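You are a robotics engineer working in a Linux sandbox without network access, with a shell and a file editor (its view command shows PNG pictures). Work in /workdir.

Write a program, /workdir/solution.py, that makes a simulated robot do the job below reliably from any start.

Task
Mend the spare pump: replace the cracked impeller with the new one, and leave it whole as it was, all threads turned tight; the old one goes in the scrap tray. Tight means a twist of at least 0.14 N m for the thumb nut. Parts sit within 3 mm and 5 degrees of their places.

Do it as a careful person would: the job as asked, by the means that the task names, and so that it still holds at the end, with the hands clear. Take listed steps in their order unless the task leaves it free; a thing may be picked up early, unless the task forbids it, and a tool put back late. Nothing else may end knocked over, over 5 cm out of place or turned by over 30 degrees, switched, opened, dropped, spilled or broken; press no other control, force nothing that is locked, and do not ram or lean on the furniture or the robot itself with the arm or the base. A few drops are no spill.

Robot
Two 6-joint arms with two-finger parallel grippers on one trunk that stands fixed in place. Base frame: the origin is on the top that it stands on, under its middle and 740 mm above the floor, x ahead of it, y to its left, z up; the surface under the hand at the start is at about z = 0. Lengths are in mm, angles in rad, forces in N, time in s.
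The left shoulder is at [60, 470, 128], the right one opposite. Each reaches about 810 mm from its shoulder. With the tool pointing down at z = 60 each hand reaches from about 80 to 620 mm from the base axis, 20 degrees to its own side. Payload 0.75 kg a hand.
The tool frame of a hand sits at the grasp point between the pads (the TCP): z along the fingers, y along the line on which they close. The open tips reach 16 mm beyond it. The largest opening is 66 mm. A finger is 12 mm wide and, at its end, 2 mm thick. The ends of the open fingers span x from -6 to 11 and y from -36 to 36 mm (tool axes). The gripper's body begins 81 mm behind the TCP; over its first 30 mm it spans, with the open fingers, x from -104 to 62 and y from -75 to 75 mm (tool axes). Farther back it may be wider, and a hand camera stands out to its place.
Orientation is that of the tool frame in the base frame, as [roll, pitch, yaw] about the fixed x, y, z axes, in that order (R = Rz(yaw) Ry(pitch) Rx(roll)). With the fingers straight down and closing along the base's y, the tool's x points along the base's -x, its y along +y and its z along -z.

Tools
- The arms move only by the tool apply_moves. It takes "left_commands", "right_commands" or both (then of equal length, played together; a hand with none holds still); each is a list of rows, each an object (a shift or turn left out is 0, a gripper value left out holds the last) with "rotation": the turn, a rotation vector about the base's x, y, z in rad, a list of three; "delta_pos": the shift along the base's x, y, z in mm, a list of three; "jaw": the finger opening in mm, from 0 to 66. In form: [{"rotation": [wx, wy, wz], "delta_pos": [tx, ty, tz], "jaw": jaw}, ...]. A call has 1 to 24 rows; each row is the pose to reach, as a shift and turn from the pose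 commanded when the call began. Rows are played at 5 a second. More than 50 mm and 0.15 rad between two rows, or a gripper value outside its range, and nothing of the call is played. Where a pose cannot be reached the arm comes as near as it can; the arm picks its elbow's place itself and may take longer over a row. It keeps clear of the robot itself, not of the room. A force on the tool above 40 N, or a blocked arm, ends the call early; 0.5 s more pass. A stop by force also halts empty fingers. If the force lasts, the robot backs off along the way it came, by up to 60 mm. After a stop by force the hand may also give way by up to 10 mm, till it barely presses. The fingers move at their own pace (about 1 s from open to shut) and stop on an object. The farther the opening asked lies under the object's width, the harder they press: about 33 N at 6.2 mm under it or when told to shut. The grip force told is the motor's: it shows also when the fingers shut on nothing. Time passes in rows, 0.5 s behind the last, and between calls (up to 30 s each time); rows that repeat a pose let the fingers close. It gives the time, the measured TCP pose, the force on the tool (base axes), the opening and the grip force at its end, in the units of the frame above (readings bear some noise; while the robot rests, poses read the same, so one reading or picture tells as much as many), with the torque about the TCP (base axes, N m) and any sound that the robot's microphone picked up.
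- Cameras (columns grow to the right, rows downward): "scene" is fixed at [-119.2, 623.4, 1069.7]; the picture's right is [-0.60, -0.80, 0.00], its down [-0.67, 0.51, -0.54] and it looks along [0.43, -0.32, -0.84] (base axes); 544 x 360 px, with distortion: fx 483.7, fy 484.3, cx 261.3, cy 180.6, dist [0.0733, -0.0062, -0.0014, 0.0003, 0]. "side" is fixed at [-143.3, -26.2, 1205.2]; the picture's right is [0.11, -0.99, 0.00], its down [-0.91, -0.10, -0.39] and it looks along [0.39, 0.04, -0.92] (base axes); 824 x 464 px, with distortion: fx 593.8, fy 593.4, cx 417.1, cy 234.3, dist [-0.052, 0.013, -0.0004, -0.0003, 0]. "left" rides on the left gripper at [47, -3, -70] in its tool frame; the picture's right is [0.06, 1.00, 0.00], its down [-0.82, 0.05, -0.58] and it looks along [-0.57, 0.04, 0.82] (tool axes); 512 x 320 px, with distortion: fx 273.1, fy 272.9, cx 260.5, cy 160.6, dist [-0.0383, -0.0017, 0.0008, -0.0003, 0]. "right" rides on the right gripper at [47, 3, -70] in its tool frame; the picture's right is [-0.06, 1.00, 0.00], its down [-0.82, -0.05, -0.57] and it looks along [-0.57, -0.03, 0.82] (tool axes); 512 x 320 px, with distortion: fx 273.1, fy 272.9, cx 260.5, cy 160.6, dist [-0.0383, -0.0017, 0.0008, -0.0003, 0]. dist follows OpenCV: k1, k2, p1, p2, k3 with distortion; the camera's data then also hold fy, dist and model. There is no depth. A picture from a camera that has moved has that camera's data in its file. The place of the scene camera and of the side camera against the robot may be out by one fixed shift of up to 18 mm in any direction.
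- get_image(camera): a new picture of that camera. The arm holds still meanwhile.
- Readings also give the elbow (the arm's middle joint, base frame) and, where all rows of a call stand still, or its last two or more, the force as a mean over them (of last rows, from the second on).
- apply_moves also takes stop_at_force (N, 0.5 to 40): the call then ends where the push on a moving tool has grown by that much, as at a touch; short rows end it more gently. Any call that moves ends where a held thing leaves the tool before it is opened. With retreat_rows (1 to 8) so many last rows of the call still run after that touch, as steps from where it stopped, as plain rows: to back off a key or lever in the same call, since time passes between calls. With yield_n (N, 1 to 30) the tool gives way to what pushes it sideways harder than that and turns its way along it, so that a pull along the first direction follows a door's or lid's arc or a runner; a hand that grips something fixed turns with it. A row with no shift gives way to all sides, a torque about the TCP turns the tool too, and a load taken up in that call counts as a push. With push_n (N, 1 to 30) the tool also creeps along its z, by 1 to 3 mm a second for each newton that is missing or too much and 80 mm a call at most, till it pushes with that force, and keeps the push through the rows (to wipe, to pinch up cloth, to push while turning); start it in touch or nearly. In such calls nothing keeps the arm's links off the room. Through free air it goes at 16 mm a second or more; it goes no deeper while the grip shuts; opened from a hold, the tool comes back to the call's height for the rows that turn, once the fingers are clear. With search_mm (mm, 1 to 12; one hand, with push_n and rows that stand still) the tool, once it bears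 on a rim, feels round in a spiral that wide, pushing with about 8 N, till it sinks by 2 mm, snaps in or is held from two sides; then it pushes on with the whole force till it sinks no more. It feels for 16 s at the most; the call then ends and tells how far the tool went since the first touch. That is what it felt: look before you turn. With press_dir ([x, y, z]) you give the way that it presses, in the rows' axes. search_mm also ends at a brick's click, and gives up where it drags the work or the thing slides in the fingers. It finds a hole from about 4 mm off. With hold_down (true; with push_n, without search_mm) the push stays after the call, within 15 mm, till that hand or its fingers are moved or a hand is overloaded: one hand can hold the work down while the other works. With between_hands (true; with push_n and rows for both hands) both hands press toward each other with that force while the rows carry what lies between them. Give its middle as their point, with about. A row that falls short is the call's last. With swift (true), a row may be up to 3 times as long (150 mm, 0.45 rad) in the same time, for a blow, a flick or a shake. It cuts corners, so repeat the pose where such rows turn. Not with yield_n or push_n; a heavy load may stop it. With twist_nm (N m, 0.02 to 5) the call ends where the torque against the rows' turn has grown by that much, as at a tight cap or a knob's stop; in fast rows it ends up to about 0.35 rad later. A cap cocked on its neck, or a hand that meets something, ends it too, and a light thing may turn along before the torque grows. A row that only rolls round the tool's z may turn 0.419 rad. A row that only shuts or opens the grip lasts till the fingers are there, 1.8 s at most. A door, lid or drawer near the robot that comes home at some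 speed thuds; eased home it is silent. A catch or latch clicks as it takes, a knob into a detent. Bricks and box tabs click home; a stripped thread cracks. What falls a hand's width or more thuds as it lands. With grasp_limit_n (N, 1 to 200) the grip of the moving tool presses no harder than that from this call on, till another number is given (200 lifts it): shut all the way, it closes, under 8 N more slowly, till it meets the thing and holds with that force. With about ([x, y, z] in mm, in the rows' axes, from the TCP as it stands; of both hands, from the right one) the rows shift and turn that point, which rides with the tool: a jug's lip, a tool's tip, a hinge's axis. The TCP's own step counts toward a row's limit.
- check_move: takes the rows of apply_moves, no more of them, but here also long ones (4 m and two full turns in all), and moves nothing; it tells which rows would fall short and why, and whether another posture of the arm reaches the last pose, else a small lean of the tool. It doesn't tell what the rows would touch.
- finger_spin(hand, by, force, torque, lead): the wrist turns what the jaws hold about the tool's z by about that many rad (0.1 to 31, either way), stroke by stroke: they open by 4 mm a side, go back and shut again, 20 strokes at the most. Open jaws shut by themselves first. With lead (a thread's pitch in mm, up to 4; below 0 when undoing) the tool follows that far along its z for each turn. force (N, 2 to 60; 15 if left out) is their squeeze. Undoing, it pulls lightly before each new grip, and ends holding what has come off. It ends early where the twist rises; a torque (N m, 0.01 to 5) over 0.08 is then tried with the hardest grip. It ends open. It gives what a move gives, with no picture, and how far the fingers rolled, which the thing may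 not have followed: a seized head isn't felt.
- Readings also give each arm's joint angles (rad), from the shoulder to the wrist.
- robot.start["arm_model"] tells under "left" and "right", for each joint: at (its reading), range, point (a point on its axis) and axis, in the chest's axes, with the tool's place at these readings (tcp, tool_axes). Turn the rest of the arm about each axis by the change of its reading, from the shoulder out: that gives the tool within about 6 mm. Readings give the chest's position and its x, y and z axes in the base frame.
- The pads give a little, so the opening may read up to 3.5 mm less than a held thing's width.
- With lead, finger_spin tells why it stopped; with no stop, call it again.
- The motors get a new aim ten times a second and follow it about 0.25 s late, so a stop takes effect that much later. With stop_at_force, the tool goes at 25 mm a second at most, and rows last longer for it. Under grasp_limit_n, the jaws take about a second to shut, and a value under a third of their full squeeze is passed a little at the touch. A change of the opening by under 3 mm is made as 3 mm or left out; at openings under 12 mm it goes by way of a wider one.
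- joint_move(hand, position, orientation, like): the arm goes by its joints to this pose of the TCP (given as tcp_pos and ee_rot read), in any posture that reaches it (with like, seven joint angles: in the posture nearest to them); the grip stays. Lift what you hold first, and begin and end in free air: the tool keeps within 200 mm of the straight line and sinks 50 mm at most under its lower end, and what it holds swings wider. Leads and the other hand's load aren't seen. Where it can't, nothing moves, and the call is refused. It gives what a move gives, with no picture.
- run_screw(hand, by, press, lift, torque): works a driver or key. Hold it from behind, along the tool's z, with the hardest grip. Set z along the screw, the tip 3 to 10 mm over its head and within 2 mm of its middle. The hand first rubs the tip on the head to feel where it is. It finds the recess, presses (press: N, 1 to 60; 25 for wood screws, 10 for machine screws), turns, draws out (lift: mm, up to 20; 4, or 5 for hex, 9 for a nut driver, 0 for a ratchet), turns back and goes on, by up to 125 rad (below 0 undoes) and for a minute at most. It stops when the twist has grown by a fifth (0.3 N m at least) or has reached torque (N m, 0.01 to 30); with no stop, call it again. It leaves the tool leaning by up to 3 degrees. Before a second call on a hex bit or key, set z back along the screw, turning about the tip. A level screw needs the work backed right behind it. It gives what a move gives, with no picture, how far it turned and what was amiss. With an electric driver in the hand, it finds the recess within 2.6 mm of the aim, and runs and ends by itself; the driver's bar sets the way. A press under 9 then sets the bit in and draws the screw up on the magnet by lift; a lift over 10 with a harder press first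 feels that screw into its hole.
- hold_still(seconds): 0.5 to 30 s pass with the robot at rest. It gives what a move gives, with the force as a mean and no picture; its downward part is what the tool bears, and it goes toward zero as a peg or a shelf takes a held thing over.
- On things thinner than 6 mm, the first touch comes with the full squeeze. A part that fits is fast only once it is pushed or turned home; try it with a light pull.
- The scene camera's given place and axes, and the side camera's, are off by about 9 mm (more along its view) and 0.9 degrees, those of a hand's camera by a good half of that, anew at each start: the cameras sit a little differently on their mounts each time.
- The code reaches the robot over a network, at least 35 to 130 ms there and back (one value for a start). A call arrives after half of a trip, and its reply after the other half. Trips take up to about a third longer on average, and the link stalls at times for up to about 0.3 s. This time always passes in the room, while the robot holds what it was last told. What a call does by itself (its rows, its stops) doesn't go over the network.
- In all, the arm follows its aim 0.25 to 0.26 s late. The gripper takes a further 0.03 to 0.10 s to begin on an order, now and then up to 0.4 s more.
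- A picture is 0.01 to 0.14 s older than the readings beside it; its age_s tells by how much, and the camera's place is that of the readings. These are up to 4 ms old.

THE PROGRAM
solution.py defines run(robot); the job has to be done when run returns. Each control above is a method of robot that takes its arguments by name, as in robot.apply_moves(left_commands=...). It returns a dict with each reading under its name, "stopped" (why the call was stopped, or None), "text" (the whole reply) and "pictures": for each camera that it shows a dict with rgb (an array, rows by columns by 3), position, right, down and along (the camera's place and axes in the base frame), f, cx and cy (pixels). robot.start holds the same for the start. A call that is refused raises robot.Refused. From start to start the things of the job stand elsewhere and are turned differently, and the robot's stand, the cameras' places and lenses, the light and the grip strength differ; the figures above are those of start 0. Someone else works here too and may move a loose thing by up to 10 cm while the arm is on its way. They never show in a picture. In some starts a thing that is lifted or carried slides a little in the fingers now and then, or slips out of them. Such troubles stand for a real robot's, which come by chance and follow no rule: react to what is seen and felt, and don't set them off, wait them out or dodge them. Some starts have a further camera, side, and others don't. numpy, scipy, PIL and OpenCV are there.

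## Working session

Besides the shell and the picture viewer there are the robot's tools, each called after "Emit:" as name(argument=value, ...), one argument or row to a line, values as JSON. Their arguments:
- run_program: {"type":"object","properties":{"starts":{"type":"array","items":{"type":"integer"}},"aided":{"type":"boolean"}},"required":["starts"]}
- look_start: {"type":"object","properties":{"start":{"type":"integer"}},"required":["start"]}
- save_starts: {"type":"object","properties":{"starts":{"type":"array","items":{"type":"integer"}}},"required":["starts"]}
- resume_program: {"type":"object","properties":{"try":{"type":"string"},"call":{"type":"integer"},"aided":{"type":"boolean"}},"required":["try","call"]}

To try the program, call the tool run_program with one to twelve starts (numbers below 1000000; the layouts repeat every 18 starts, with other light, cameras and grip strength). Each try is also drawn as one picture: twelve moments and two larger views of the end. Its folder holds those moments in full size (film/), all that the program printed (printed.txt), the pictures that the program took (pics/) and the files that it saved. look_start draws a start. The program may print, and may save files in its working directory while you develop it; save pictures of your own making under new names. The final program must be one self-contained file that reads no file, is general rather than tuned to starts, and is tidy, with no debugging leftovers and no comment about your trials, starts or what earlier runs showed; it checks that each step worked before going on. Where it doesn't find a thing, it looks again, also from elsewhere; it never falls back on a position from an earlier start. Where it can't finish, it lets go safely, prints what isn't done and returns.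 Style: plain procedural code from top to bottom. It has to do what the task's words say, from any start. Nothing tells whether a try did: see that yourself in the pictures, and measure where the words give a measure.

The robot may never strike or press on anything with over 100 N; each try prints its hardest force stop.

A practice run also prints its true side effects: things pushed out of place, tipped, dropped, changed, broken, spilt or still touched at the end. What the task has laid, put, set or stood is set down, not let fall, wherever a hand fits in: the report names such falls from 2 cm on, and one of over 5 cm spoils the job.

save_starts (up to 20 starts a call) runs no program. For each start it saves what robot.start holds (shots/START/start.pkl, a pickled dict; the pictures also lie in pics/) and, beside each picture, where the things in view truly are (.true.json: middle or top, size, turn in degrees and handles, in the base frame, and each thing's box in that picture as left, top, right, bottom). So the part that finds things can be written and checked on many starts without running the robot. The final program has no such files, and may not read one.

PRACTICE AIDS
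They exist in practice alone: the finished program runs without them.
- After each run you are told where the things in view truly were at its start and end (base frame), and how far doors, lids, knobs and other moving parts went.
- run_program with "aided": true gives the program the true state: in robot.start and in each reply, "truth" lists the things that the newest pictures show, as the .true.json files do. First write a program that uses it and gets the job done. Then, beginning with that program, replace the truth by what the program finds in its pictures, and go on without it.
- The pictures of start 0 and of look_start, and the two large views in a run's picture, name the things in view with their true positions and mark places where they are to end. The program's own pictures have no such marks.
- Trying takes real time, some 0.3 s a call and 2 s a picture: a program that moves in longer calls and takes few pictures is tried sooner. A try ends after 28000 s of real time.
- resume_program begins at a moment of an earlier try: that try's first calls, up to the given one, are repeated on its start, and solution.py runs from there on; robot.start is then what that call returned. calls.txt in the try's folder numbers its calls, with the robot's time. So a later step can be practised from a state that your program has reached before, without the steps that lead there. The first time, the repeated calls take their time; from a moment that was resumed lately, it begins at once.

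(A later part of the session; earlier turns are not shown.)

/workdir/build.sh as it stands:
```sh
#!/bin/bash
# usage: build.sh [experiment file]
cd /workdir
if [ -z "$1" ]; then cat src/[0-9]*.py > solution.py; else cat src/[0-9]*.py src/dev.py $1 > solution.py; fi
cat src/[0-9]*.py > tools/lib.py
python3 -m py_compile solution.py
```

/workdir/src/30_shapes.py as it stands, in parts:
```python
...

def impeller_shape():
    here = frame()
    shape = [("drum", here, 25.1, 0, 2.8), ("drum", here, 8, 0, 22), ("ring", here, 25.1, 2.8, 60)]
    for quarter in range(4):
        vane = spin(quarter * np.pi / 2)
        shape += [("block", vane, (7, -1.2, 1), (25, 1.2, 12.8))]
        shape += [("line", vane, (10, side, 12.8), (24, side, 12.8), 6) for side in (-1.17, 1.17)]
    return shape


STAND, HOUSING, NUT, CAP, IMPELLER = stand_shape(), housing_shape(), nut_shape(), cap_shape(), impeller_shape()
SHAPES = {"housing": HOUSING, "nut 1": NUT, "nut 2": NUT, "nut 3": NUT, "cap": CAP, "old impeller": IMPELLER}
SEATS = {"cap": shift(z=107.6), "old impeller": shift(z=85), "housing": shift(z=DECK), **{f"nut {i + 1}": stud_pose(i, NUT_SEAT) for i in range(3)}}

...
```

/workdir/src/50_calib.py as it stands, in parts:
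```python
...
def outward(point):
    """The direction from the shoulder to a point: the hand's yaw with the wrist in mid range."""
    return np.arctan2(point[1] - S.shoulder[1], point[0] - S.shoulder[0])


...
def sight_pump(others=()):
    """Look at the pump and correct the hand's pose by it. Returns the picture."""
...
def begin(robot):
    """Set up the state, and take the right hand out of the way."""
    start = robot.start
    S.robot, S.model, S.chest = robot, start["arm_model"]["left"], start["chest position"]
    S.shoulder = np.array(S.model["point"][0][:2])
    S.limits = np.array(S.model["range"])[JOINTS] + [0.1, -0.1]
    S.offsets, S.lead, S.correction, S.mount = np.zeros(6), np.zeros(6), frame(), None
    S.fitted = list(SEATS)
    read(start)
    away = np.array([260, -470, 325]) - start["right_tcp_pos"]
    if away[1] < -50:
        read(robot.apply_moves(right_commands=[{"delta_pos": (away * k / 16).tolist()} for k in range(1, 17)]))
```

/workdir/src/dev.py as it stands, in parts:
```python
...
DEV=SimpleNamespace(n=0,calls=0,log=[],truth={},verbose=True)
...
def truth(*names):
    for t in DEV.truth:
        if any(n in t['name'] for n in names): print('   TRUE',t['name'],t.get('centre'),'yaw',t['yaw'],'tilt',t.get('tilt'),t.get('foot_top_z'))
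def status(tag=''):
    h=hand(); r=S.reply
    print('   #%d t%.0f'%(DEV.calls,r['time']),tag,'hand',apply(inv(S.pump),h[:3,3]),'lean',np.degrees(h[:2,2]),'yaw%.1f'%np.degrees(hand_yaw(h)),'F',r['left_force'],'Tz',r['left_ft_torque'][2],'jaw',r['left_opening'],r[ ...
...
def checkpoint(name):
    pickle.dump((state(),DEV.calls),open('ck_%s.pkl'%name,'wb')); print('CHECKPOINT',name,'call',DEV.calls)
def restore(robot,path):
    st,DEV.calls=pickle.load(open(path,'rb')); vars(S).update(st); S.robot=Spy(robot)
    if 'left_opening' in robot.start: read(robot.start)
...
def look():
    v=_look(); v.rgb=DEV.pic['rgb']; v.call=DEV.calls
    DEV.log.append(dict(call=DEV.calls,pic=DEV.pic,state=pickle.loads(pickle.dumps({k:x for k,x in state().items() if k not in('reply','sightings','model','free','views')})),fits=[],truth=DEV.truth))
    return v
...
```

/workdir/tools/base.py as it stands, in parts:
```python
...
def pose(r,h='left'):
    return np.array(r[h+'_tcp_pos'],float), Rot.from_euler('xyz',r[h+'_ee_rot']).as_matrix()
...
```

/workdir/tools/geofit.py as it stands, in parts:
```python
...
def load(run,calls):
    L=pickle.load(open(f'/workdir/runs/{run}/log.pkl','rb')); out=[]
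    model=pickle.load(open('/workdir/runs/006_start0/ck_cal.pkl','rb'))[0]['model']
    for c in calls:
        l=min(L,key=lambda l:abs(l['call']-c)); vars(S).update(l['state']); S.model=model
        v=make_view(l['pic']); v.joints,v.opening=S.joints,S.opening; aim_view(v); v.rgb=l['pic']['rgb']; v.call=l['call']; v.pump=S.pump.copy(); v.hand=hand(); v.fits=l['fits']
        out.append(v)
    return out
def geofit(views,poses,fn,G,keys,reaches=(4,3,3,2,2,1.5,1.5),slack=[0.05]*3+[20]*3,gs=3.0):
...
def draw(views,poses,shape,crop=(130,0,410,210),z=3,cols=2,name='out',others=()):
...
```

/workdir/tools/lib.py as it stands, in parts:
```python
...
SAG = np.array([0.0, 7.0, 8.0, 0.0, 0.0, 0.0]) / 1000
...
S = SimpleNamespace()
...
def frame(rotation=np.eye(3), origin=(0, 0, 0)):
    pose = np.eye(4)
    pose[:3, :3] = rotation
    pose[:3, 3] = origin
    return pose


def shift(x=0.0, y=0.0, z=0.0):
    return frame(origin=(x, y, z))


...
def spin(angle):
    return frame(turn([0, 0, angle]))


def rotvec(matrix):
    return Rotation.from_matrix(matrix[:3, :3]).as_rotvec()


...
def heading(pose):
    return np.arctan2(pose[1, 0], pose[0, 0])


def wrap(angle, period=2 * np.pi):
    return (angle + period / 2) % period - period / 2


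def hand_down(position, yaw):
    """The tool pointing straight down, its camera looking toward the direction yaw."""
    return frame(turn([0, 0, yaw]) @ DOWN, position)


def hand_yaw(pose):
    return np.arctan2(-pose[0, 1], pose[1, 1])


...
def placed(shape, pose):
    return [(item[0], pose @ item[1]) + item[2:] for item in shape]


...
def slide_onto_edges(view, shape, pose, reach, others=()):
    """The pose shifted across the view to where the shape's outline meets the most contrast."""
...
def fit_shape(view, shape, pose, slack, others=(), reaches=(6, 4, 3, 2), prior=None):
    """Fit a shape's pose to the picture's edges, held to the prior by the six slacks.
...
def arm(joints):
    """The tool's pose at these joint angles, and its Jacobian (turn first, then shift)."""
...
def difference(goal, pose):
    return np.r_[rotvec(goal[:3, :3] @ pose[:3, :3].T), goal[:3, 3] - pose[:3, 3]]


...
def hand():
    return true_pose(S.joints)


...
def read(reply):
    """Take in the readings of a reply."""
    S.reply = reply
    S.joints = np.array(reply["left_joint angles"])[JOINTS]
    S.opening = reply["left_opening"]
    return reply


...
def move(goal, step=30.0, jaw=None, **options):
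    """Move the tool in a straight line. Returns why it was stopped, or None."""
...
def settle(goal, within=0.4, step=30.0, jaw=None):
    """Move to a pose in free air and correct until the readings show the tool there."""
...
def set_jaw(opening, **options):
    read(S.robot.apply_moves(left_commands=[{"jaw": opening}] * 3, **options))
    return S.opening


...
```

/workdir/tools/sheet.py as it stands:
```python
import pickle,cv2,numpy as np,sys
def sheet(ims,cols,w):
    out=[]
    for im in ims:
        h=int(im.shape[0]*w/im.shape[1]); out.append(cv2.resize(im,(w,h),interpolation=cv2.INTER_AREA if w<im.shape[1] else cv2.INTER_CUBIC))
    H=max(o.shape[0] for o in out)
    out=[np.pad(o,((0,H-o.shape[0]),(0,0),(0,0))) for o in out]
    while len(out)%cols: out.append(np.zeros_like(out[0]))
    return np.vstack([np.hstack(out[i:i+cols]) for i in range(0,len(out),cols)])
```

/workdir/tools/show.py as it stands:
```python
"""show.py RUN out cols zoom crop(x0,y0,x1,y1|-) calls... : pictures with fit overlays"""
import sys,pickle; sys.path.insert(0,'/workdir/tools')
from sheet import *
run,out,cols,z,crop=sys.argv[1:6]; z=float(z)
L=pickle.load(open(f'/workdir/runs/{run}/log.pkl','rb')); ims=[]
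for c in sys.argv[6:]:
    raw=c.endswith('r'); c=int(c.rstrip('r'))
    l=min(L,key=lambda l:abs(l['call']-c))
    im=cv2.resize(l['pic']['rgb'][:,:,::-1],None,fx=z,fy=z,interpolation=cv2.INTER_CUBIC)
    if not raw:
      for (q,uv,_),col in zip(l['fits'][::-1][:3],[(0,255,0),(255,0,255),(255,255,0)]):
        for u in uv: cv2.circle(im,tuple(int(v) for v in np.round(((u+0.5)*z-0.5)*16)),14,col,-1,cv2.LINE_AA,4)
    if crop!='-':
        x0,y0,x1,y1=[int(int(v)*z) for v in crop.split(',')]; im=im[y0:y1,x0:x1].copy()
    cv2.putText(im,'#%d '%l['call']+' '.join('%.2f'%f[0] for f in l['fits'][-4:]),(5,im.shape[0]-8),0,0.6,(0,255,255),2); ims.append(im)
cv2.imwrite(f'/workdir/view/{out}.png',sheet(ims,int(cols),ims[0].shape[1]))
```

```bash
cd /workdir; cat runs/012_start0/printed.txt | cut -c1-170
```

```text
   #235 pump fit 0.94 [ 0.09  0.08 -0.03] [ 0.38 -0.33  0.36]
   #238 t399 at hand [ -0.6    0.1  124.25] lean [-0.02 -0.14] yaw-5.4 F [-0.4, -1.1, 1.4] Tz 0.04 jaw 29.7 0.1
   #239 t401 grip hand [ -0.76   0.   122.92] lean [-0.19  0.03] yaw-5.5 F [-1.0, -1.3, 0.6] Tz 0.0 jaw 13.9 32.7
   #241 apply_moves | heard: pop
   #241 t403 lift False hand [ -0.21   1.44 130.64] lean [-0.51  0.3 ] yaw-5.4 F [0.2, 0.3, -3.0] Tz 0.04 jaw 13.9 33.3
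   TRUE shaft cap [251.0, 201.0, 121.0] yaw -90.0 tilt 0 [115.0, 127.0]
   TRUE cracked impeller [250.0, 200.0, 96.0] yaw -90.0 tilt 0 [85.0, 107.0]
   #243 t406 lift False hand [  0.4    0.54 139.55] lean [-0.45  0.2 ] yaw-5.4 F [0.4, 0.3, -3.6] Tz -0.01 jaw 13.9 32.5
   TRUE shaft cap [251.0, 201.0, 130.0] yaw -90.0 tilt 0 [124.0, 136.0]
   TRUE cracked impeller [250.0, 200.0, 96.0] yaw -90.0 tilt 0 [85.0, 107.0]
   #245 t408 lift False hand [  0.78  -0.04 147.6 ] lean [-0.42  0.15] yaw-5.6 F [0.2, 0.6, -2.9] Tz -0.02 jaw 13.9 32.7
   TRUE shaft cap [252.0, 200.0, 138.0] yaw -90.0 tilt 0 [131.0, 144.0]
   TRUE cracked impeller [250.0, 200.0, 96.0] yaw -90.0 tilt 0 [85.0, 107.0]
   #247 t411 lift False hand [  0.42   1.13 155.11] lean [-0.23  0.07] yaw-5.3 F [1.3, -0.4, -3.2] Tz -0.02 jaw 13.9 33.0
   TRUE shaft cap [252.0, 201.0, 145.0] yaw -90.0 tilt 0 [139.0, 151.0]
   TRUE cracked impeller [250.0, 200.0, 96.0] yaw -90.0 tilt 0 [85.0, 107.0]
   TRUE shaft cap [252.0, 201.0, 186.0] yaw -90.0 tilt 0 [180.0, 192.0]
   #253 t418 above hand [130.42  99.14  26.96] lean [-0.06 -0.14] yaw-30.4 F [1.0, 0.0, 2.3] Tz -0.03 jaw 13.4 33.5
   #254 t421 down hand [128.73 100.02  15.73] lean [-0.11 -0.  ] yaw-30.5 F [0.7, -0.1, 0.4] Tz 0.01 jaw 13.4 32.7
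   #255 t422 open hand [128.53 100.13  16.2 ] lean [-0.26  0.09] yaw-30.5 F [-0.6, 1.0, -0.7] Tz 0.0 jaw 30.6 0.0
   TRUE shaft cap [379.0, 299.0, 6.0] yaw -93.0 tilt 0 [0.0, 12.0]
   #260 pump fit 0.96 [ 0.24 -0.05  0.05] [ 0.51  1.04 -0.69]
   #262 pump fit 0.94 [-0.27  0.08 -0.1 ] [-0.85 -1.63 -0.  ]
   #265 pump fit 0.96 [ 0.17 -0.47  0.05] [1.03 0.86 0.15]
   #269 pump fit 0.95 [-0.28  0.13 -0.  ] [ 0.15 -0.87 -0.18]
   #271 pump fit 0.94 [0.05 0.24 0.03] [-0.32  0.33  0.6 ]
   #277 t462 at hand [ -0.28  -0.22 117.84] lean [-0.07  0.11] yaw-5.6 F [-0.3, -1.3, -2.7] Tz -0.05 jaw 30.6 0.1
   #278 t463 grip hand [ -0.28  -0.22 117.84] lean [-0.07  0.11] yaw-5.7 F [1.5, -3.9, -0.1] Tz 0.0 jaw 15.4 33.1
   #280 t466 lift False hand [ -0.49   0.09 118.4 ] lean [-0.16  0.26] yaw-5.7 F [2.5, -4.9, -15.1] Tz -0.04 jaw 15.4 32.9
   TRUE cracked impeller [250.0, 200.0, 97.0] yaw -90.0 tilt 0 [85.0, 108.0]
   #282 t468 lift False hand [ -0.31   0.32 122.34] lean [-0.5   0.58] yaw-5.6 F [5.6, -6.5, -25.8] Tz 0.03 jaw 15.4 33.2
   TRUE cracked impeller [250.0, 200.0, 101.0] yaw -90.0 tilt 0 [89.0, 112.0]
   #284 t471 lift False hand [ -0.33   0.34 128.3 ] lean [-0.85  1.11] yaw-5.5 F [3.8, -7.4, -24.4] Tz -0.04 jaw 15.4 33.1
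   TRUE cracked impeller [250.0, 200.0, 106.0] yaw -91.0 tilt 1 [95.0, 118.0]
   #286 t473 lift False hand [ -1.46   1.41 142.58] lean [-0.96  0.76] yaw-5.5 F [0.3, -0.5, -3.9] Tz 0.04 jaw 15.4 32.8
   TRUE cracked impeller [250.0, 201.0, 125.0] yaw -92.0 tilt 4 [111.0, 138.0]
   #288 t476 lift False hand [  0.16   0.99 155.24] lean [-0.24  0.07] yaw-5.6 F [-0.3, -0.6, -4.1] Tz 0.02 jaw 15.4 33.2
   TRUE cracked impeller [251.0, 200.0, 133.0] yaw -92.0 tilt 5 [119.0, 146.0]
   #296 t484 above hand [  14.96 -133.81   43.18] lean [-0.15 -0.13] yaw-65.0 F [-1.9, 3.4, -0.6] Tz -0.01 jaw 15.4 32.8
   #297 t487 down hand [  15.2  -134.93   36.36] lean [ 0.3  -0.36] yaw-65.1 F [-0.5, -0.1, -0.5] Tz -0.03 jaw 15.2 33.0
   #298 t488 open hand [  15.11 -134.76   36.35] lean [ 0.28 -0.31] yaw-65.1 F [-1.4, 2.8, -0.4] Tz 0.02 jaw 30.1 0.1
   TRUE cracked impeller [266.0, 65.0, 15.0] yaw -151.0 tilt 0 [4.0, 26.0]
   TRUE scrap tray [259.0, 66.0, 14.0] yaw 178.0 tilt 0 [0.0, 28.0]
CHECKPOINT bare call 301
   #303 pump fit 0.96 [ 0.45  0.07 -0.03] [-0.43  1.45 -0.63]
   #305 pump fit 0.97 [-0.42 -0.02  0.04] [ 0.03 -1.48  0.56]
   #308 pump fit 0.96 [ 0.15 -0.38 -0.02] [ 0.8   0.7  -0.26]
   #312 pump fit 0.96 [-0.16  0.06 -0.14] [-0.58 -0.78 -0.49]
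   #316 pump fit 0.98 [-0.01 -0.15  0.13] [ 0.87 -0.26  0.22]
   #319 pump fit 0.95 [0.53 0.43 0.17] [-1.67  1.69 -0.02]
   #321 pump fit 0.94 [-0.62  0.32 -0.15] [-0.03 -2.14  0.25]
   #324 pump fit 0.98 [ 0.29 -0.71 -0.  ] [1.66 2.22 0.24]
```

```bash
cd /workdir; OMP_NUM_THREADS=1 python3 - <<'EOF'
import pickle
L=pickle.load(open('runs/012_start0/log.pkl','rb')); print([l['call'] for l in L])
EOF
OMP_NUM_THREADS=1 python3 tools/show.py 012_start0 out 3 2.4 150,20,390,200 260r 262r 279r 303r 305r 319r 327r 330r 333r
```

```text
[235, 240, 242, 244, 246, 248, 250, 257, 260, 262, 265, 269, 271, 279, 281, 283, 285, 287, 289, 291, 300, 303, 305, 308, 312, 316, 319, 321, 324, 327, 329, 331, 333]
```

View /workdir/view/out.png

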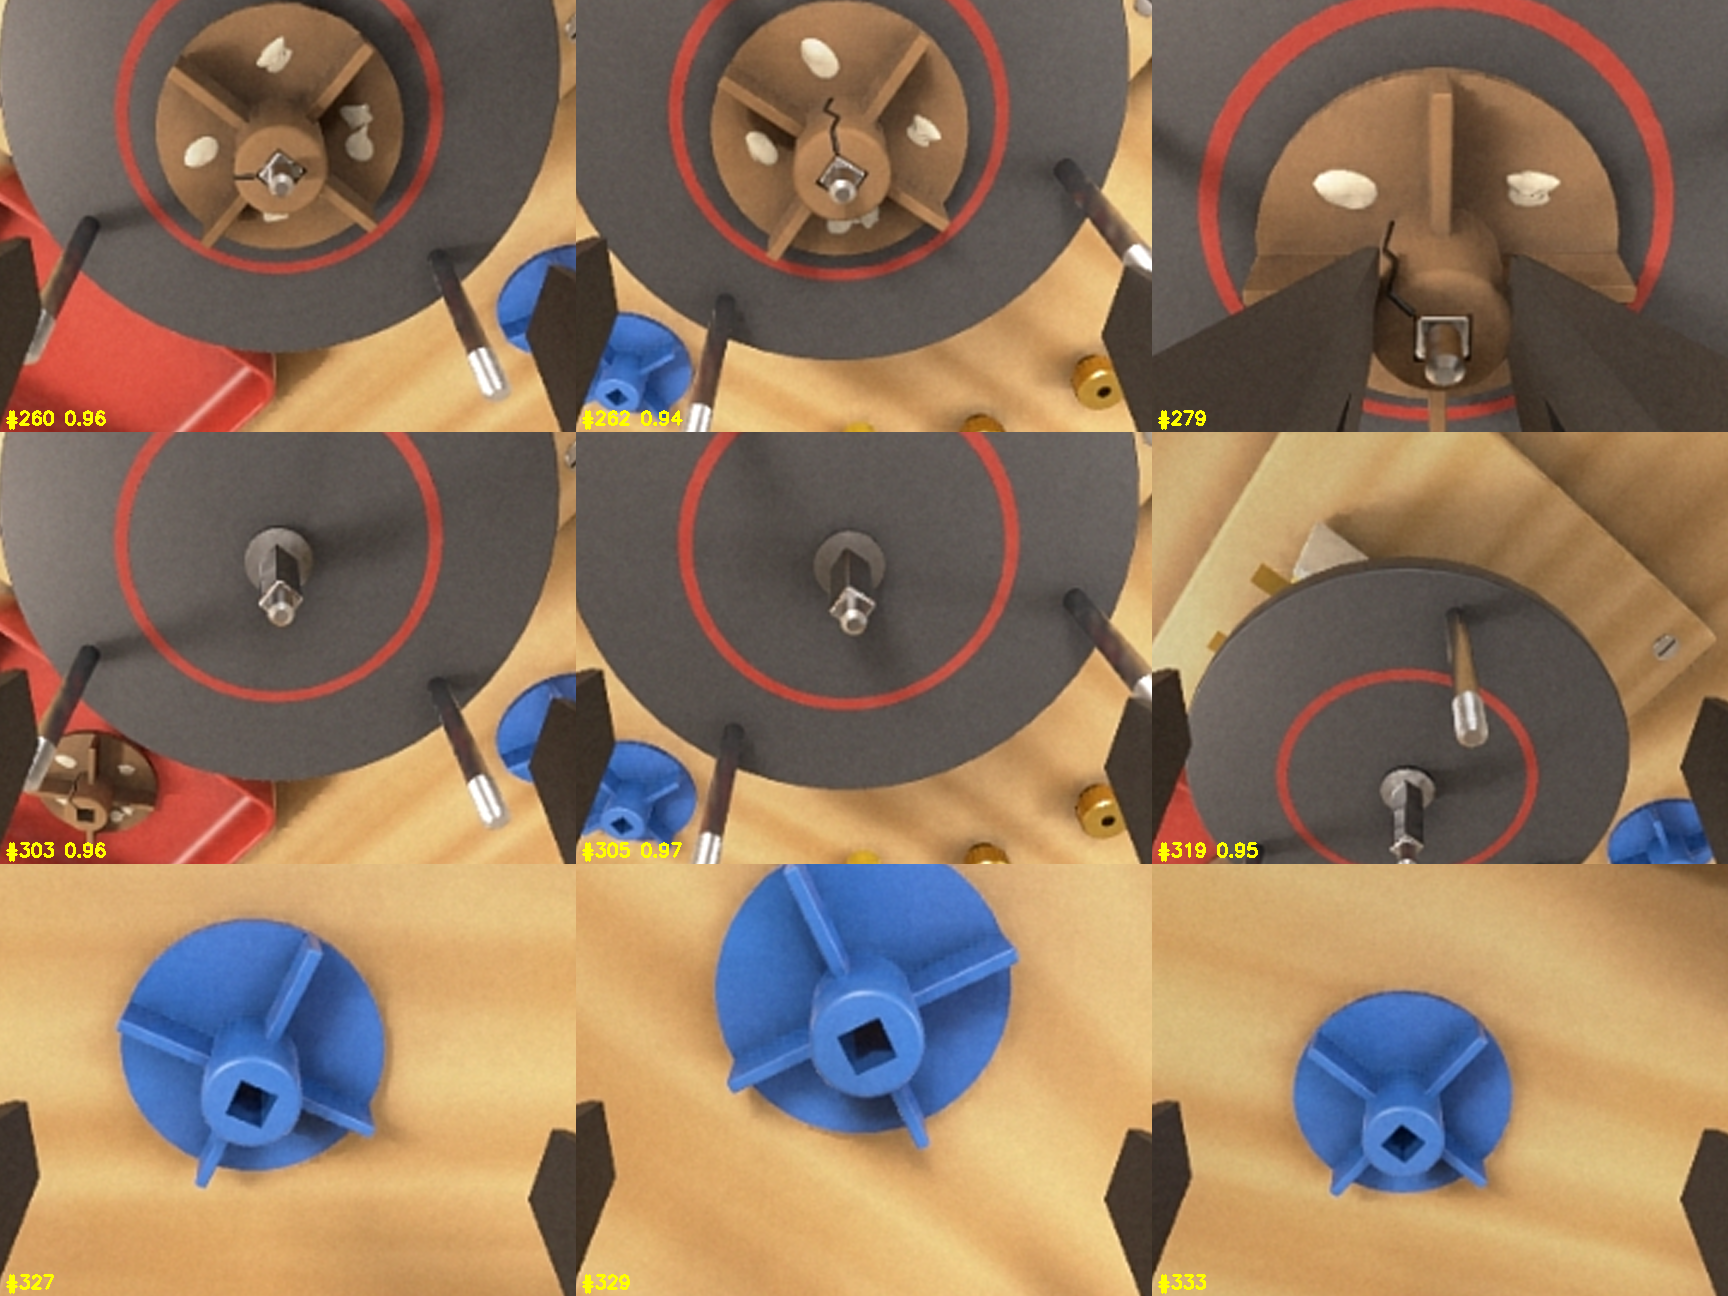

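```bash
cd /workdir; ./build.sh src/x1.py; cat > tools/g3.py <<'EOF'
from geofit import *
V=load('012_start0',[303,305,308,312,316,319,321,324])
P=[v.pose@v.fits[-1][2]@shift(z=-120) for v in V]
G=dict(col_r=6.5,col_z=85,sq=2.8,sq_z=107,pin_r=2,pin_z=113,yaw=0)
def fn(G):
    I=frame(); sh=list(STAND)
    sh+=[('far',I,G['col_r'],G['col_z'],24),('near',I,G['col_r'],83,24),('drum',I,G['pin_r'],100,G['pin_z']),('far',I,G['pin_r'],G['pin_z'],12),('sides',I,G['pin_r'],109,112,2)]
    T=spin(np.radians(G['yaw'])); a=G['sq']
    sh+=[('block',T,(-a,-a,83),(a,a,G['sq_z']))]
    for k in range(4):
        U=T@spin(k*np.pi/2); sh+=[('line',U,(a,a,87),(a,a,105),8),('line',U,(a,-2,G['sq_z']),(a,2,G['sq_z']),3)]
    return sh
G,P=geofit(V,P,fn,G,list(G),reaches=(4,4,3,3,2,2,1.5,1.5))
draw([V[i] for i in(0,1,5,6)],[P[i] for i in(0,1,5,6)],fn(G),crop=(220,40,320,240),z=4,cols=4,name='a')
V=load('012_start0',[327,329,331,333])
G=dict(hub_r=8,hub_z=21.5,hole=3.1,top=22,disc_z=2.8,vane_z=12.8,vane_t=1.17,vane_r=25,disc_r=25.1)
def fn(G):
    I=frame(); sh=[('drum',I,G['disc_r'],0,G['disc_z']),('drum',I,G['hub_r'],0,G['hub_z']),('far',I,G['disc_r'],G['disc_z'],60),('near',I,G['disc_r'],0.2,60),('ring',I,G['hub_r'],G['hub_z'],30),('sides',I,G['hub_r'],13,20,4)]
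    for k in range(4):
        T=spin(k*np.pi/2); a=G['hole']
        sh+=[('block',T,(8,-G['vane_t'],1),(G['vane_r'],G['vane_t'],G['vane_z']))]+[('line',T,(10,s*G['vane_t'],G['vane_z']),(23,s*G['vane_t'],G['vane_z']),6) for s in(1,-1)]+[('line',T,(G['vane_r'],-1,G['vane_z']),(G['vane_r'],1,G['vane_z']),1),('line',T,(a,-2.4,G['top']),(a,2.4,G['top']),5)]
    return sh
P=[]
for v in V:
    c=[]
    for yaw in np.radians(np.arange(0,90,15)):
        T=slide_onto_edges(v,fn(G),shift(393,185)@spin(yaw),40); c.append(fit_shape(v,fn(G),T,[0.01,0.01,0.3,20,20,3],reaches=(8,6,4,3,2)))
    T,q=max(c,key=lambda a:a[1]); P.append(T); print(q,T[:3,3],np.degrees(heading(T)))
G,P=geofit(V,P,fn,G,[k for k in G if k not in('disc_r','top')],reaches=(4,4,3,3,2,2,1.5,1.5),slack=[0.002]*2+[0.1]+[20]*3)
for T in P: print(T[:3,3],np.degrees(rotvec(T)))
draw(V,P,fn(G),crop=(190,0,350,170),z=2.5,cols=4,name='b')
a,b=[cv2.imread('view/%s.png'%n) for n in 'ab']; w=min(a.shape[1],b.shape[1]); cv2.imwrite('view/out.png',np.vstack([a[:,:w],b[:,:w]]))
EOF
OMP_NUM_THREADS=1 python3 tools/g3.py
```

```text
shares [0.94 0.93 0.95 0.96 0.96 0.91 0.91 0.96]
{'col_r': '6.58+-0.03', 'col_z': '86.92+-0.21', 'sq': '2.77+-0.02', 'sq_z': '106.11+-0.11', 'pin_r': '2.12+-0.05', 'pin_z': '112.88+-0.14', 'yaw': '-0.49+-0.54'}
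0.8282208588957055 [388.35 181.07  -1.64] 62.73338543109469
0.8159509202453987 [387.66 181.12  -2.3 ] 62.593385481886365
0.8404907975460123 [387.98 181.49  -2.13] 62.04825855899147
0.8719512195121951 [388.19 181.68  -3.24] 62.63541686010219
shares [0.97 0.98 0.96 0.96]
{'hub_r': '8.49+-0.02', 'hub_z': '21.30+-0.10', 'hole': '3.25+-0.02', 'disc_z': '2.29+-0.11', 'vane_z': '12.12+-0.09', 'vane_t': '1.26+-0.02', 'vane_r': '25.10+-0.07'}
[388.41 181.06  -1.34] [ 0.08 -0.01 62.75]
[387.67 181.12  -1.87] [ 0.17  0.15 62.65]
[387.88 181.35  -1.62] [-0.06  0.44 62.75]
[388.15 181.67  -2.8 ] [ 0.18  0.06 62.68]
```

View /workdir/view/out.png

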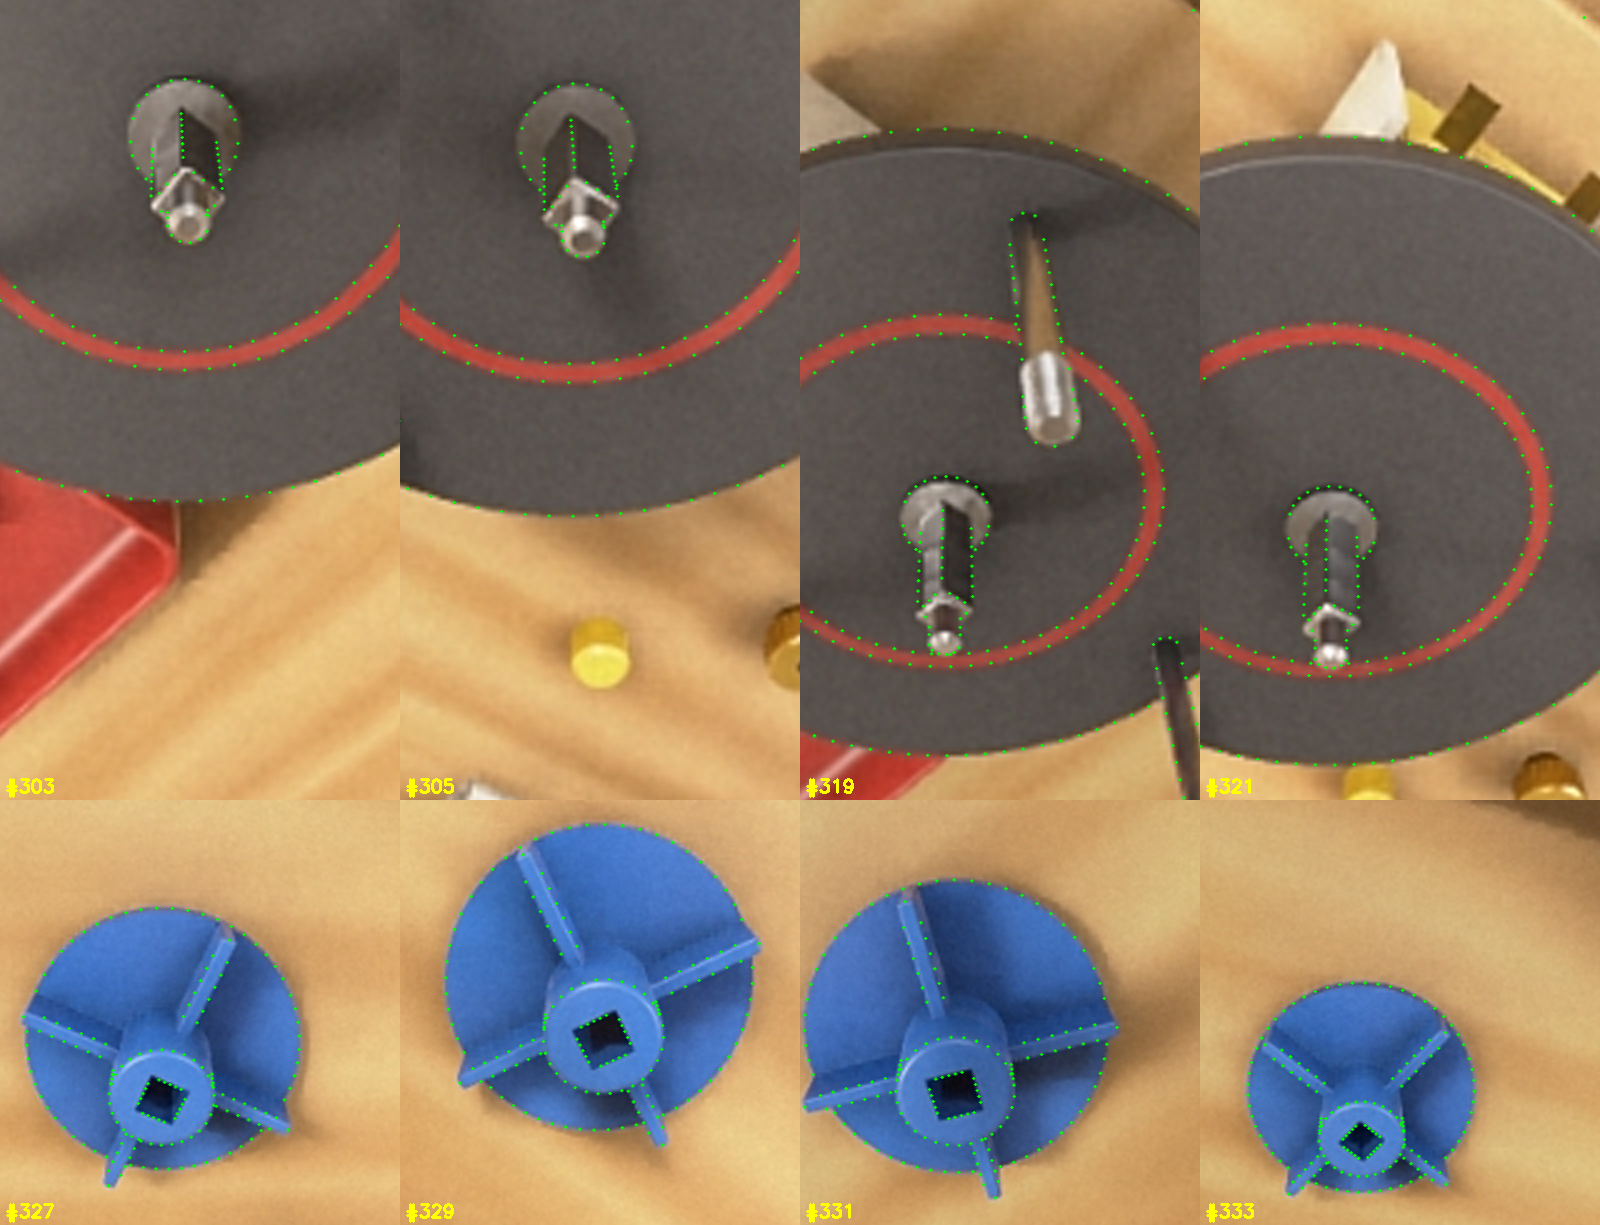

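```bash
cd /workdir; cat > src/x1.py <<'EOF'
@guarded
def run(robot):
    restore(robot,'/workdir/runs/006_start0/ck_cal.pkl')
    settle(hand_down([298,200,200],-0.5),5)
    for wig in(0.04,):
      for name,j,d in(('j5',4,0.001),('j1',0,0.001),('j2',1,0.002),('j3',2,0.002),('j4',3,0.001)):
        q0=S.joints.copy(); rows=[]
        for sgn,n in((1,16),(-1,20)):
            for k in range(n):
                e=np.zeros(6); e[j]=sgn*d
                w=np.array([0,0,0,0,0,wig]); o=arm(S.joints-SAG)[0]
                st=[difference(arm(S.joints-SAG+x)[0],o) for x in(e+w,e)]
                read(S.robot.apply_moves(left_commands=[{'rotation':s[:3].tolist(),'delta_pos':s[3:].tolist()} for s in st]))
                rows.append((S.joints-q0)*1000)
        print(name,wig); 
        for r in np.array(rows).T: print(''.join('%3.0f'%v for v in r))
EOF
./build.sh src/x1.py
```

```text
(no output)
```

Emit:
resume_program(
  try="006_start0",
  call=17,
)

```text
start 0: the program ran to its end; ended at 220 s after 182 calls; force stops 0; side effects: none; picture: runs/013_start0/film.png
truly, at the start (base frame, mm): new impeller middle [397.0, 198.0, 11.0], turned -115.0 degrees; pump housing middle [245.0, 200.0, 117.0], turned -90.0 degrees; thumb nut middle [298.0, 200.0, 132.0], turned -90.0 degrees; thumb nut middle [230.0, 244.0, 132.0], turned -90.0 degrees; thumb nut middle [230.0, 156.0, 132.0], turned -90.0 degrees; scrap top [259.0, 66.0, 4.0], turned 178.0 degrees; leaflet middle [554.0, 503.0, 133.0], turned -94.0 degrees; scrap tray middle [259.0, 66.0, 14.0], turned 178.0 degrees
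truly, at the end (base frame, mm): new impeller middle [397.0, 198.0, 11.0], turned -115.0 degrees; pump housing middle [245.0, 200.0, 117.0], turned -90.0 degrees; thumb nut middle [298.0, 200.0, 132.0], turned -90.0 degrees; thumb nut middle [230.0, 244.0, 132.0], turned -90.0 degrees; thumb nut middle [230.0, 156.0, 132.0], turned -90.0 degrees; cracked impeller middle [250.0, 200.0, 96.0], turned -90.0 degrees; scrap top [259.0, 66.0, 4.0], turned 178.0 degrees; scrap tray middle [259.0, 66.0, 14.0], turned 178.0 degrees; leaflet middle [554.0, 503.0, 133.0], turned -94.0 degrees
 2  2  2  2  2  2  2  2  2  2  2  2  2  2  2  2  2  2  2  2  2  2  2  2  2  2
  0  0  0  0  0  0  0  0  0  0  0  0  0  0  0  0  0  0  0  2  2  2  2  2  2  2  2  0  0  0  0  0  0  0  0  0
  0  0  0  0  0  1  1  1 -2  1  0  3  0  0  0  0  0  0  0 -2  1  0  1  3  1  0  1  3  0  0  1  1  0  0  1  3
 -1 -1 -1 -1 -1 -3 -5 -5 -5 -3 -5 -7 -3 -3 -5 -5 -5 -5 -5 -7 -7 -7 -7 -3 -7 -7 -7 -3 -3 -3 -3 -7 -5 -5 -5 -3
 -2 -6 -6  3  0 -6 -2 -6  1 -2 -2 -4  0 -2  5  1  0  0  0  0 -2  0 -2 -2 -7 -6  0  0  3  1  3 -4  1  1  1 -7
j2 0.04
 -2 -2 -2 -2 -2 -2 -4 -4 -4 -4 -4 -4 -4 -4 -4 -4 -2 -2 -2 -2 -2 -2 -2 -2 -2 -2 -2 -2 -2 -2 -2 -2 -2 -2 -2 -2
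  0  2  4  4  7 11 11 12 14 18 19 19 25 28 30 32 32 32 32 32 32 32 32 30 28 25 23 23 19 16 16 14 12 11  7  5
 -1 -1 -1 -1 -1 -1 -1 -1 -1 -1 -1 -1 -3 -3 -3 -3 -3 -3 -3 -3 -3 -3 -3 -3 -1 -1 -1 -1 -1 -1 -1 -1 -1 -1 -1 -1
  0 -2  0 -2 -3  0 -2 -3  0 -2 -3  0 -3  0 -2 -3 -3 -2 -2 -2 -2 -2 -2  0 -2  0 -2 -2  0 -2  0 -3 -2 -2  0 -2
  0  0  0  0  0  0  0  0  2  3  3  0  0  2  2  2  2  2  0  0  0  0 -2  0 -2 -4 -2 -2 -2 -2 -2 -2 -2 -2 -2 -2
 -2  5 -2  5  5 -4  3  5  1  8  5  0  5  3  5  8  8  1 -2  1  1  7  7  7  3 -2  1  7  1  3  5  3  1  5 -2  7
j3 0.04
  0  0  0  0  2  2  2  2  2  2  2  2  2  2  2  2  2  2  2  2  2  2  0  2  0  0  0  0  0  0  0  0  0  0  0  0
 -1 -3 -3 -5 -5 -5 -5 -5 -5 -5 -5 -5 -5 -5 -5 -5 -5 -7 -7 -7 -7 -7 -7 -7 -7 -7 -7 -7 -7 -8 -8 -8 -8 -8 -8 -8
  0  3  3  7  7  7  8 10 12 12 15 17 22 22 24 24 28 28 28 28 28 24 21 21 19 15 15 14 14 12  7  7  7  3  0 -2
 -3  0  2  0  2 -1 -1  0  0 -1  2 -1 -1  0  2  0  0  0  0 -1  0  0 -3  0  2  0  2  0  2  0  0 -1  0  2 -1  0
  0  0  0  0  0  0  2  2  2  2  2  2  2  2  2  2 -3  0  0  0  0  0  0  0  0  2  2  2  0  0  0  0  0  0  0  0
  3  1 -7 -7 -6  1 -4  0 -6 -4 -9  3  1 -2 -4 -4 -6  0 -2  1 -6 -2  0 -4 -9 -2 -2 -2 -4 -4 -6  0 -4 -6  1 -2
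j4 0.04
  0  2  2  2  2  2  2  2  0  0  0  0  0  0  0  0  0  0  0  0  0  0  0  0  0  0  0  0  0  2  2  2  2  2  0  0
  0  0  0  0  0  0 -2 -2 -2 -2 -2 -2 -2 -2 -2 -2 -2 -2 -2 -2 -2 -2 -2 -4 -4 -4 -4 -4 -4 -4 -4 -4 -4 -4 -4 -4
  0  0  0 -2 -4 -4 -4 -4 -4 -4 -4 -4 -4 -4 -4 -4 -4 -4 -4 -4 -4 -4 -2 -2 -4 -4 -4 -4 -4 -4 -4 -4 -4 -4 -4 -4
  2 -1  0  4  2  6  9  7  7 11  9 12 11 16 16 18 12 12 11 11 11 11  9  9  4  4  4  2  2  2  2  2 -1  0 -3 -3
  0  0 -2 -2  2 -2 -3 -3 -2 -2  0 -2 -2 -2 -2 -2 -2 -2 -2  0 -2 -2 -2 -3  0  0  0  0  0  0  0  0  0  2  2 -2
 -2  2  2 -4  5  2 -7 -2  0 -2  2 -7  0 -9  0 -4 -4  0 -4 -4  5 -5 -9  0  3  5  2  2 -2 -2 -2 -2  5  0  0 -2
```

```bash
cd /workdir; cat runs/013_start0/printed.txt | cut -c1-170
```

```text
j5 0.04
  0  0  0  0  0 -5 -5 -5 -5 -5 -5 -5 -5 -7 -7 -7 -7 -7 -7 -7 -7 -7 -7 -7 -5 -5 -5 -5 -5 -5 -5 -5 -5 -5 -4 -4
  4  4  4  4  4  4  4  4  4  4  4  4  5  5  5  5  5  5  5  5  5  5  5  5  5  5  5  5  5  5  5  5  5  5  5  5
  0  0  0  0  0  0  0  0  2  3  3  3  3  3  3  3  3  3  3  3  3  3  3  3  3  3  3  3  3  3  3  3  3  3  3  3
  0 -1 -1 -1 -1  0  0  0  2  0  2  2  0  4  2  0  0  0  2 -1 -1  0  0  0  0  0  0  2  0 -1 -1 -1 -1 -1 -1 -1
  0  0  0  0  2  4  5  7  7  7  7  7 11 11 12 12 12 12 12 11 11 11 11  7  7  5  5  5  4  2  2  0  0 -2 -2 -2
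 15 14 12 14 14  8 17 10  1  8  8 10 10  7 12  7 14 10  7  8 14 14 10 10 12  7 15 10  7 14 10 12 12 10 17 14
j1 0.04
  0  0  2  6  6  6  6  7 11 11 13 13 14 16 16 18 18 18 18 18 14 14 13 13 13 13  9  9  7  7  4  4  4  0  0 -1
  0  0  0  0  0  2  2  2  2  2  2  2  2  2  2  2  2  2  2  2  2  2  2  2  2  2  2  2  2  2  2  2  2  2  2  2
  0  0  0  0  0  0  0  0  0  0  0  0  0  0  0  0  0  0  0  2  2  2  2  2  2  2  2  0  0  0  0  0  0  0  0  0
  0  0  0  0  0  1  1  1 -2  1  0  3  0  0  0  0  0  0  0 -2  1  0  1  3  1  0  1  3  0  0  1  1  0  0  1  3
 -1 -1 -1 -1 -1 -3 -5 -5 -5 -3 -5 -7 -3 -3 -5 -5 -5 -5 -5 -7 -7 -7 -7 -3 -7 -7 -7 -3 -3 -3 -3 -7 -5 -5 -5 -3
 -2 -6 -6  3  0 -6 -2 -6  1 -2 -2 -4  0 -2  5  1  0  0  0  0 -2  0 -2 -2 -7 -6  0  0  3  1  3 -4  1  1  1 -7
j2 0.04
 -2 -2 -2 -2 -2 -2 -4 -4 -4 -4 -4 -4 -4 -4 -4 -4 -2 -2 -2 -2 -2 -2 -2 -2 -2 -2 -2 -2 -2 -2 -2 -2 -2 -2 -2 -2
  0  2  4  4  7 11 11 12 14 18 19 19 25 28 30 32 32 32 32 32 32 32 32 30 28 25 23 23 19 16 16 14 12 11  7  5
 -1 -1 -1 -1 -1 -1 -1 -1 -1 -1 -1 -1 -3 -3 -3 -3 -3 -3 -3 -3 -3 -3 -3 -3 -1 -1 -1 -1 -1 -1 -1 -1 -1 -1 -1 -1
  0 -2  0 -2 -3  0 -2 -3  0 -2 -3  0 -3  0 -2 -3 -3 -2 -2 -2 -2 -2 -2  0 -2  0 -2 -2  0 -2  0 -3 -2 -2  0 -2
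  0  0  0  0  0  0  0  0  2  3  3  0  0  2  2  2  2  2  0  0  0  0 -2  0 -2 -4 -2 -2 -2 -2 -2 -2 -2 -2 -2 -2
 -2  5 -2  5  5 -4  3  5  1  8  5  0  5  3  5  8  8  1 -2  1  1  7  7  7  3 -2  1  7  1  3  5  3  1  5 -2  7
j3 0.04
  0  0  0  0  2  2  2  2  2  2  2  2  2  2  2  2  2  2  2  2  2  2  0  2  0  0  0  0  0  0  0  0  0  0  0  0
 -1 -3 -3 -5 -5 -5 -5 -5 -5 -5 -5 -5 -5 -5 -5 -5 -5 -7 -7 -7 -7 -7 -7 -7 -7 -7 -7 -7 -7 -8 -8 -8 -8 -8 -8 -8
  0  3  3  7  7  7  8 10 12 12 15 17 22 22 24 24 28 28 28 28 28 24 21 21 19 15 15 14 14 12  7  7  7  3  0 -2
 -3  0  2  0  2 -1 -1  0  0 -1  2 -1 -1  0  2  0  0  0  0 -1  0  0 -3  0  2  0  2  0  2  0  0 -1  0  2 -1  0
  0  0  0  0  0  0  2  2  2  2  2  2  2  2  2  2 -3  0  0  0  0  0  0  0  0  2  2  2  0  0  0  0  0  0  0  0
  3  1 -7 -7 -6  1 -4  0 -6 -4 -9  3  1 -2 -4 -4 -6  0 -2  1 -6 -2  0 -4 -9 -2 -2 -2 -4 -4 -6  0 -4 -6  1 -2
j4 0.04
  0  2  2  2  2  2  2  2  0  0  0  0  0  0  0  0  0  0  0  0  0  0  0  0  0  0  0  0  0  2  2  2  2  2  0  0
  0  0  0  0  0  0 -2 -2 -2 -2 -2 -2 -2 -2 -2 -2 -2 -2 -2 -2 -2 -2 -2 -4 -4 -4 -4 -4 -4 -4 -4 -4 -4 -4 -4 -4
  0  0  0 -2 -4 -4 -4 -4 -4 -4 -4 -4 -4 -4 -4 -4 -4 -4 -4 -4 -4 -4 -2 -2 -4 -4 -4 -4 -4 -4 -4 -4 -4 -4 -4 -4
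  2 -1  0  4  2  6  9  7  7 11  9 12 11 16 16 18 12 12 11 11 11 11  9  9  4  4  4  2  2  2  2  2 -1  0 -3 -3
  0  0 -2 -2  2 -2 -3 -3 -2 -2  0 -2 -2 -2 -2 -2 -2 -2 -2  0 -2 -2 -2 -3  0  0  0  0  0  0  0  0  0  2  2 -2
 -2  2  2 -4  5  2 -7 -2  0 -2  2 -7  0 -9  0 -4 -4  0 -4 -4  5 -5 -9  0  3  5  2  2 -2 -2 -2 -2  5  0  0 -2
```

```bash
cd /workdir; python3 - <<'EOF'
p='src/30_shapes.py'; s=open(p).read()
a=s.index('def impeller_shape'); b=s.index('STAND, HOUSING')
s=s[:a]+'''def impeller_shape():
    here = frame()
    shape = [("drum", here, 25.1, 0, 2.3), ("far", here, 25.1, 2.3, 60), ("near", here, 25.1, 0.2, 60),
             ("drum", here, 8.5, 0, 21.3), ("ring", here, 8.5, 21.3, 30), ("sides", here, 8.5, 13, 20, 4)]
    for quarter in range(4):
        vane = spin(quarter * np.pi / 2)
        shape += [("block", vane, (8, -1.25, 1), (25.1, 1.25, 12.1)), ("line", vane, (3.25, -2.4, 22), (3.25, 2.4, 22), 4)]
        shape += [("line", vane, (10, side, 12.1), (24, side, 12.1), 6) for side in (-1.25, 1.25)]
    return shape


'''+s[b:]
s=s.replace('"old impeller": IMPELLER}','"old impeller": IMPELLER, "new impeller": IMPELLER}').replace('"old impeller": shift(z=85),','"old impeller": shift(z=85), "new impeller": shift(z=85),')
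open(p,'w').write(s)
EOF
sed -i 's/S.fitted = list(SEATS)/S.fitted = [name for name in SEATS if name != "new impeller"]/' src/50_calib.py
cat > src/x0.py <<'EOF'
def rise_by(h,step=1.5,**o):
    return move(shift(z=h)@hand(),step,**o)
def sight_part(name,pose,reach=20,yaws=(0,)):
    v=look(); c=[]
    for y in yaws:
        T=slide_onto_edges(v,SHAPES[name],pose@spin(y),reach)
        c.append(fit_shape(v,SHAPES[name],T,[0.01,0.01,0.3,20,20,2],reaches=(8,6,4,3,2)))
    T,q=max(c,key=lambda a:a[1]); print('   #%d sight %s %.2f'%(DEV.calls,name,q),T[:3,3],np.degrees(rotvec(T)))
    return T
def pick(name,pose,height,yaw,jaw=30,yaws=(0,)):
    p=pose[:3,3]
    settle(hand_down([*hand()[:2,3],215],hand_yaw(hand())),5)
    settle(hand_down([p[0],p[1],215],yaw),5,jaw=jaw+10)
    settle(hand_down(p+[0,0,height+50],yaw),5)
    pose=sight_part(name,pose,30,yaws); p=pose[:3,3]
    settle(hand_down(p+[0,0,height+15],yaw),2)
    pose=sight_part(name,pose,8); p=pose[:3,3]
    settle(hand_down(p+[0,0,height],yaw),0.7,8,jaw=jaw)
    set_jaw(0); status('grip')
    S.held=name; S.grip=inv(hand())@pose
    in_hand()
    rise_by(30,10); in_hand()
    settle(hand_down([*hand()[:2,3],215+(height>40)*40],hand_yaw(hand())),5)
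def in_hand(v=None):
    v=v or look(); T0=hand()@S.grip
    T,q=fit_shape(v,SHAPES[S.held],T0,[0.03,0.03,0.05,2,2,0.7],reaches=(6,4,3,2))
    S.grip=inv(hand())@T
    print('   #%d in hand %.2f'%(DEV.calls,q),S.grip[:3,3],'axis',np.degrees(S.grip[:2,2]))
def over(seat,h):
    return shift(z=h)@S.pump@seat@inv(S.grip)
def part_status(tag,seat):
    T=inv(S.pump@seat)@hand()@S.grip; r=S.reply
    print('   #%d t%.0f'%(DEV.calls,r['time']),tag,'part',T[:3,3],'rot',np.degrees(rotvec(T)),'F',r['left_force'],'T',r['left_ft_torque'],'jaw',r['left_opening'])
def sight_both():
    v=sight_pump(placed(SHAPES[S.held],hand()@S.grip)); in_hand(v)
EOF
cat > src/x1.py <<'EOF'
@guarded
def run(robot):
    restore(robot,'/workdir/runs/012_start0/ck_bare.pkl')
    name='new impeller'
    pick(name,shift(388,181)@spin(1.09),30,1.09-np.pi/2)
    truth('new')
    seat=min([SEATS[name]@spin(k*np.pi/2) for k in range(4)],key=lambda s:abs(wrap(hand_yaw(over(s,0))-outward(S.pump[:,3]))))
    settle(over(seat,90),5); sight_both()
    settle(over(seat,36),2); sight_both(); part_status('over',seat)
    settle(over(seat,32),0.4); sight_both(); part_status('over',seat); truth('new')
    checkpoint('imp')
    for h in (26,18,10,0,-5):
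        st=move(over(seat,h),1.0,stop_at_force=10); part_status('down %s'%bool(st),seat)
        if st: break
    sight_both(); part_status('seen',seat); truth('new')
EOF
sed -i 's#src/dev.py $1#src/dev.py src/x0.py $1#' build.sh; ./build.sh src/x1.py
```

```text
(no output)
```

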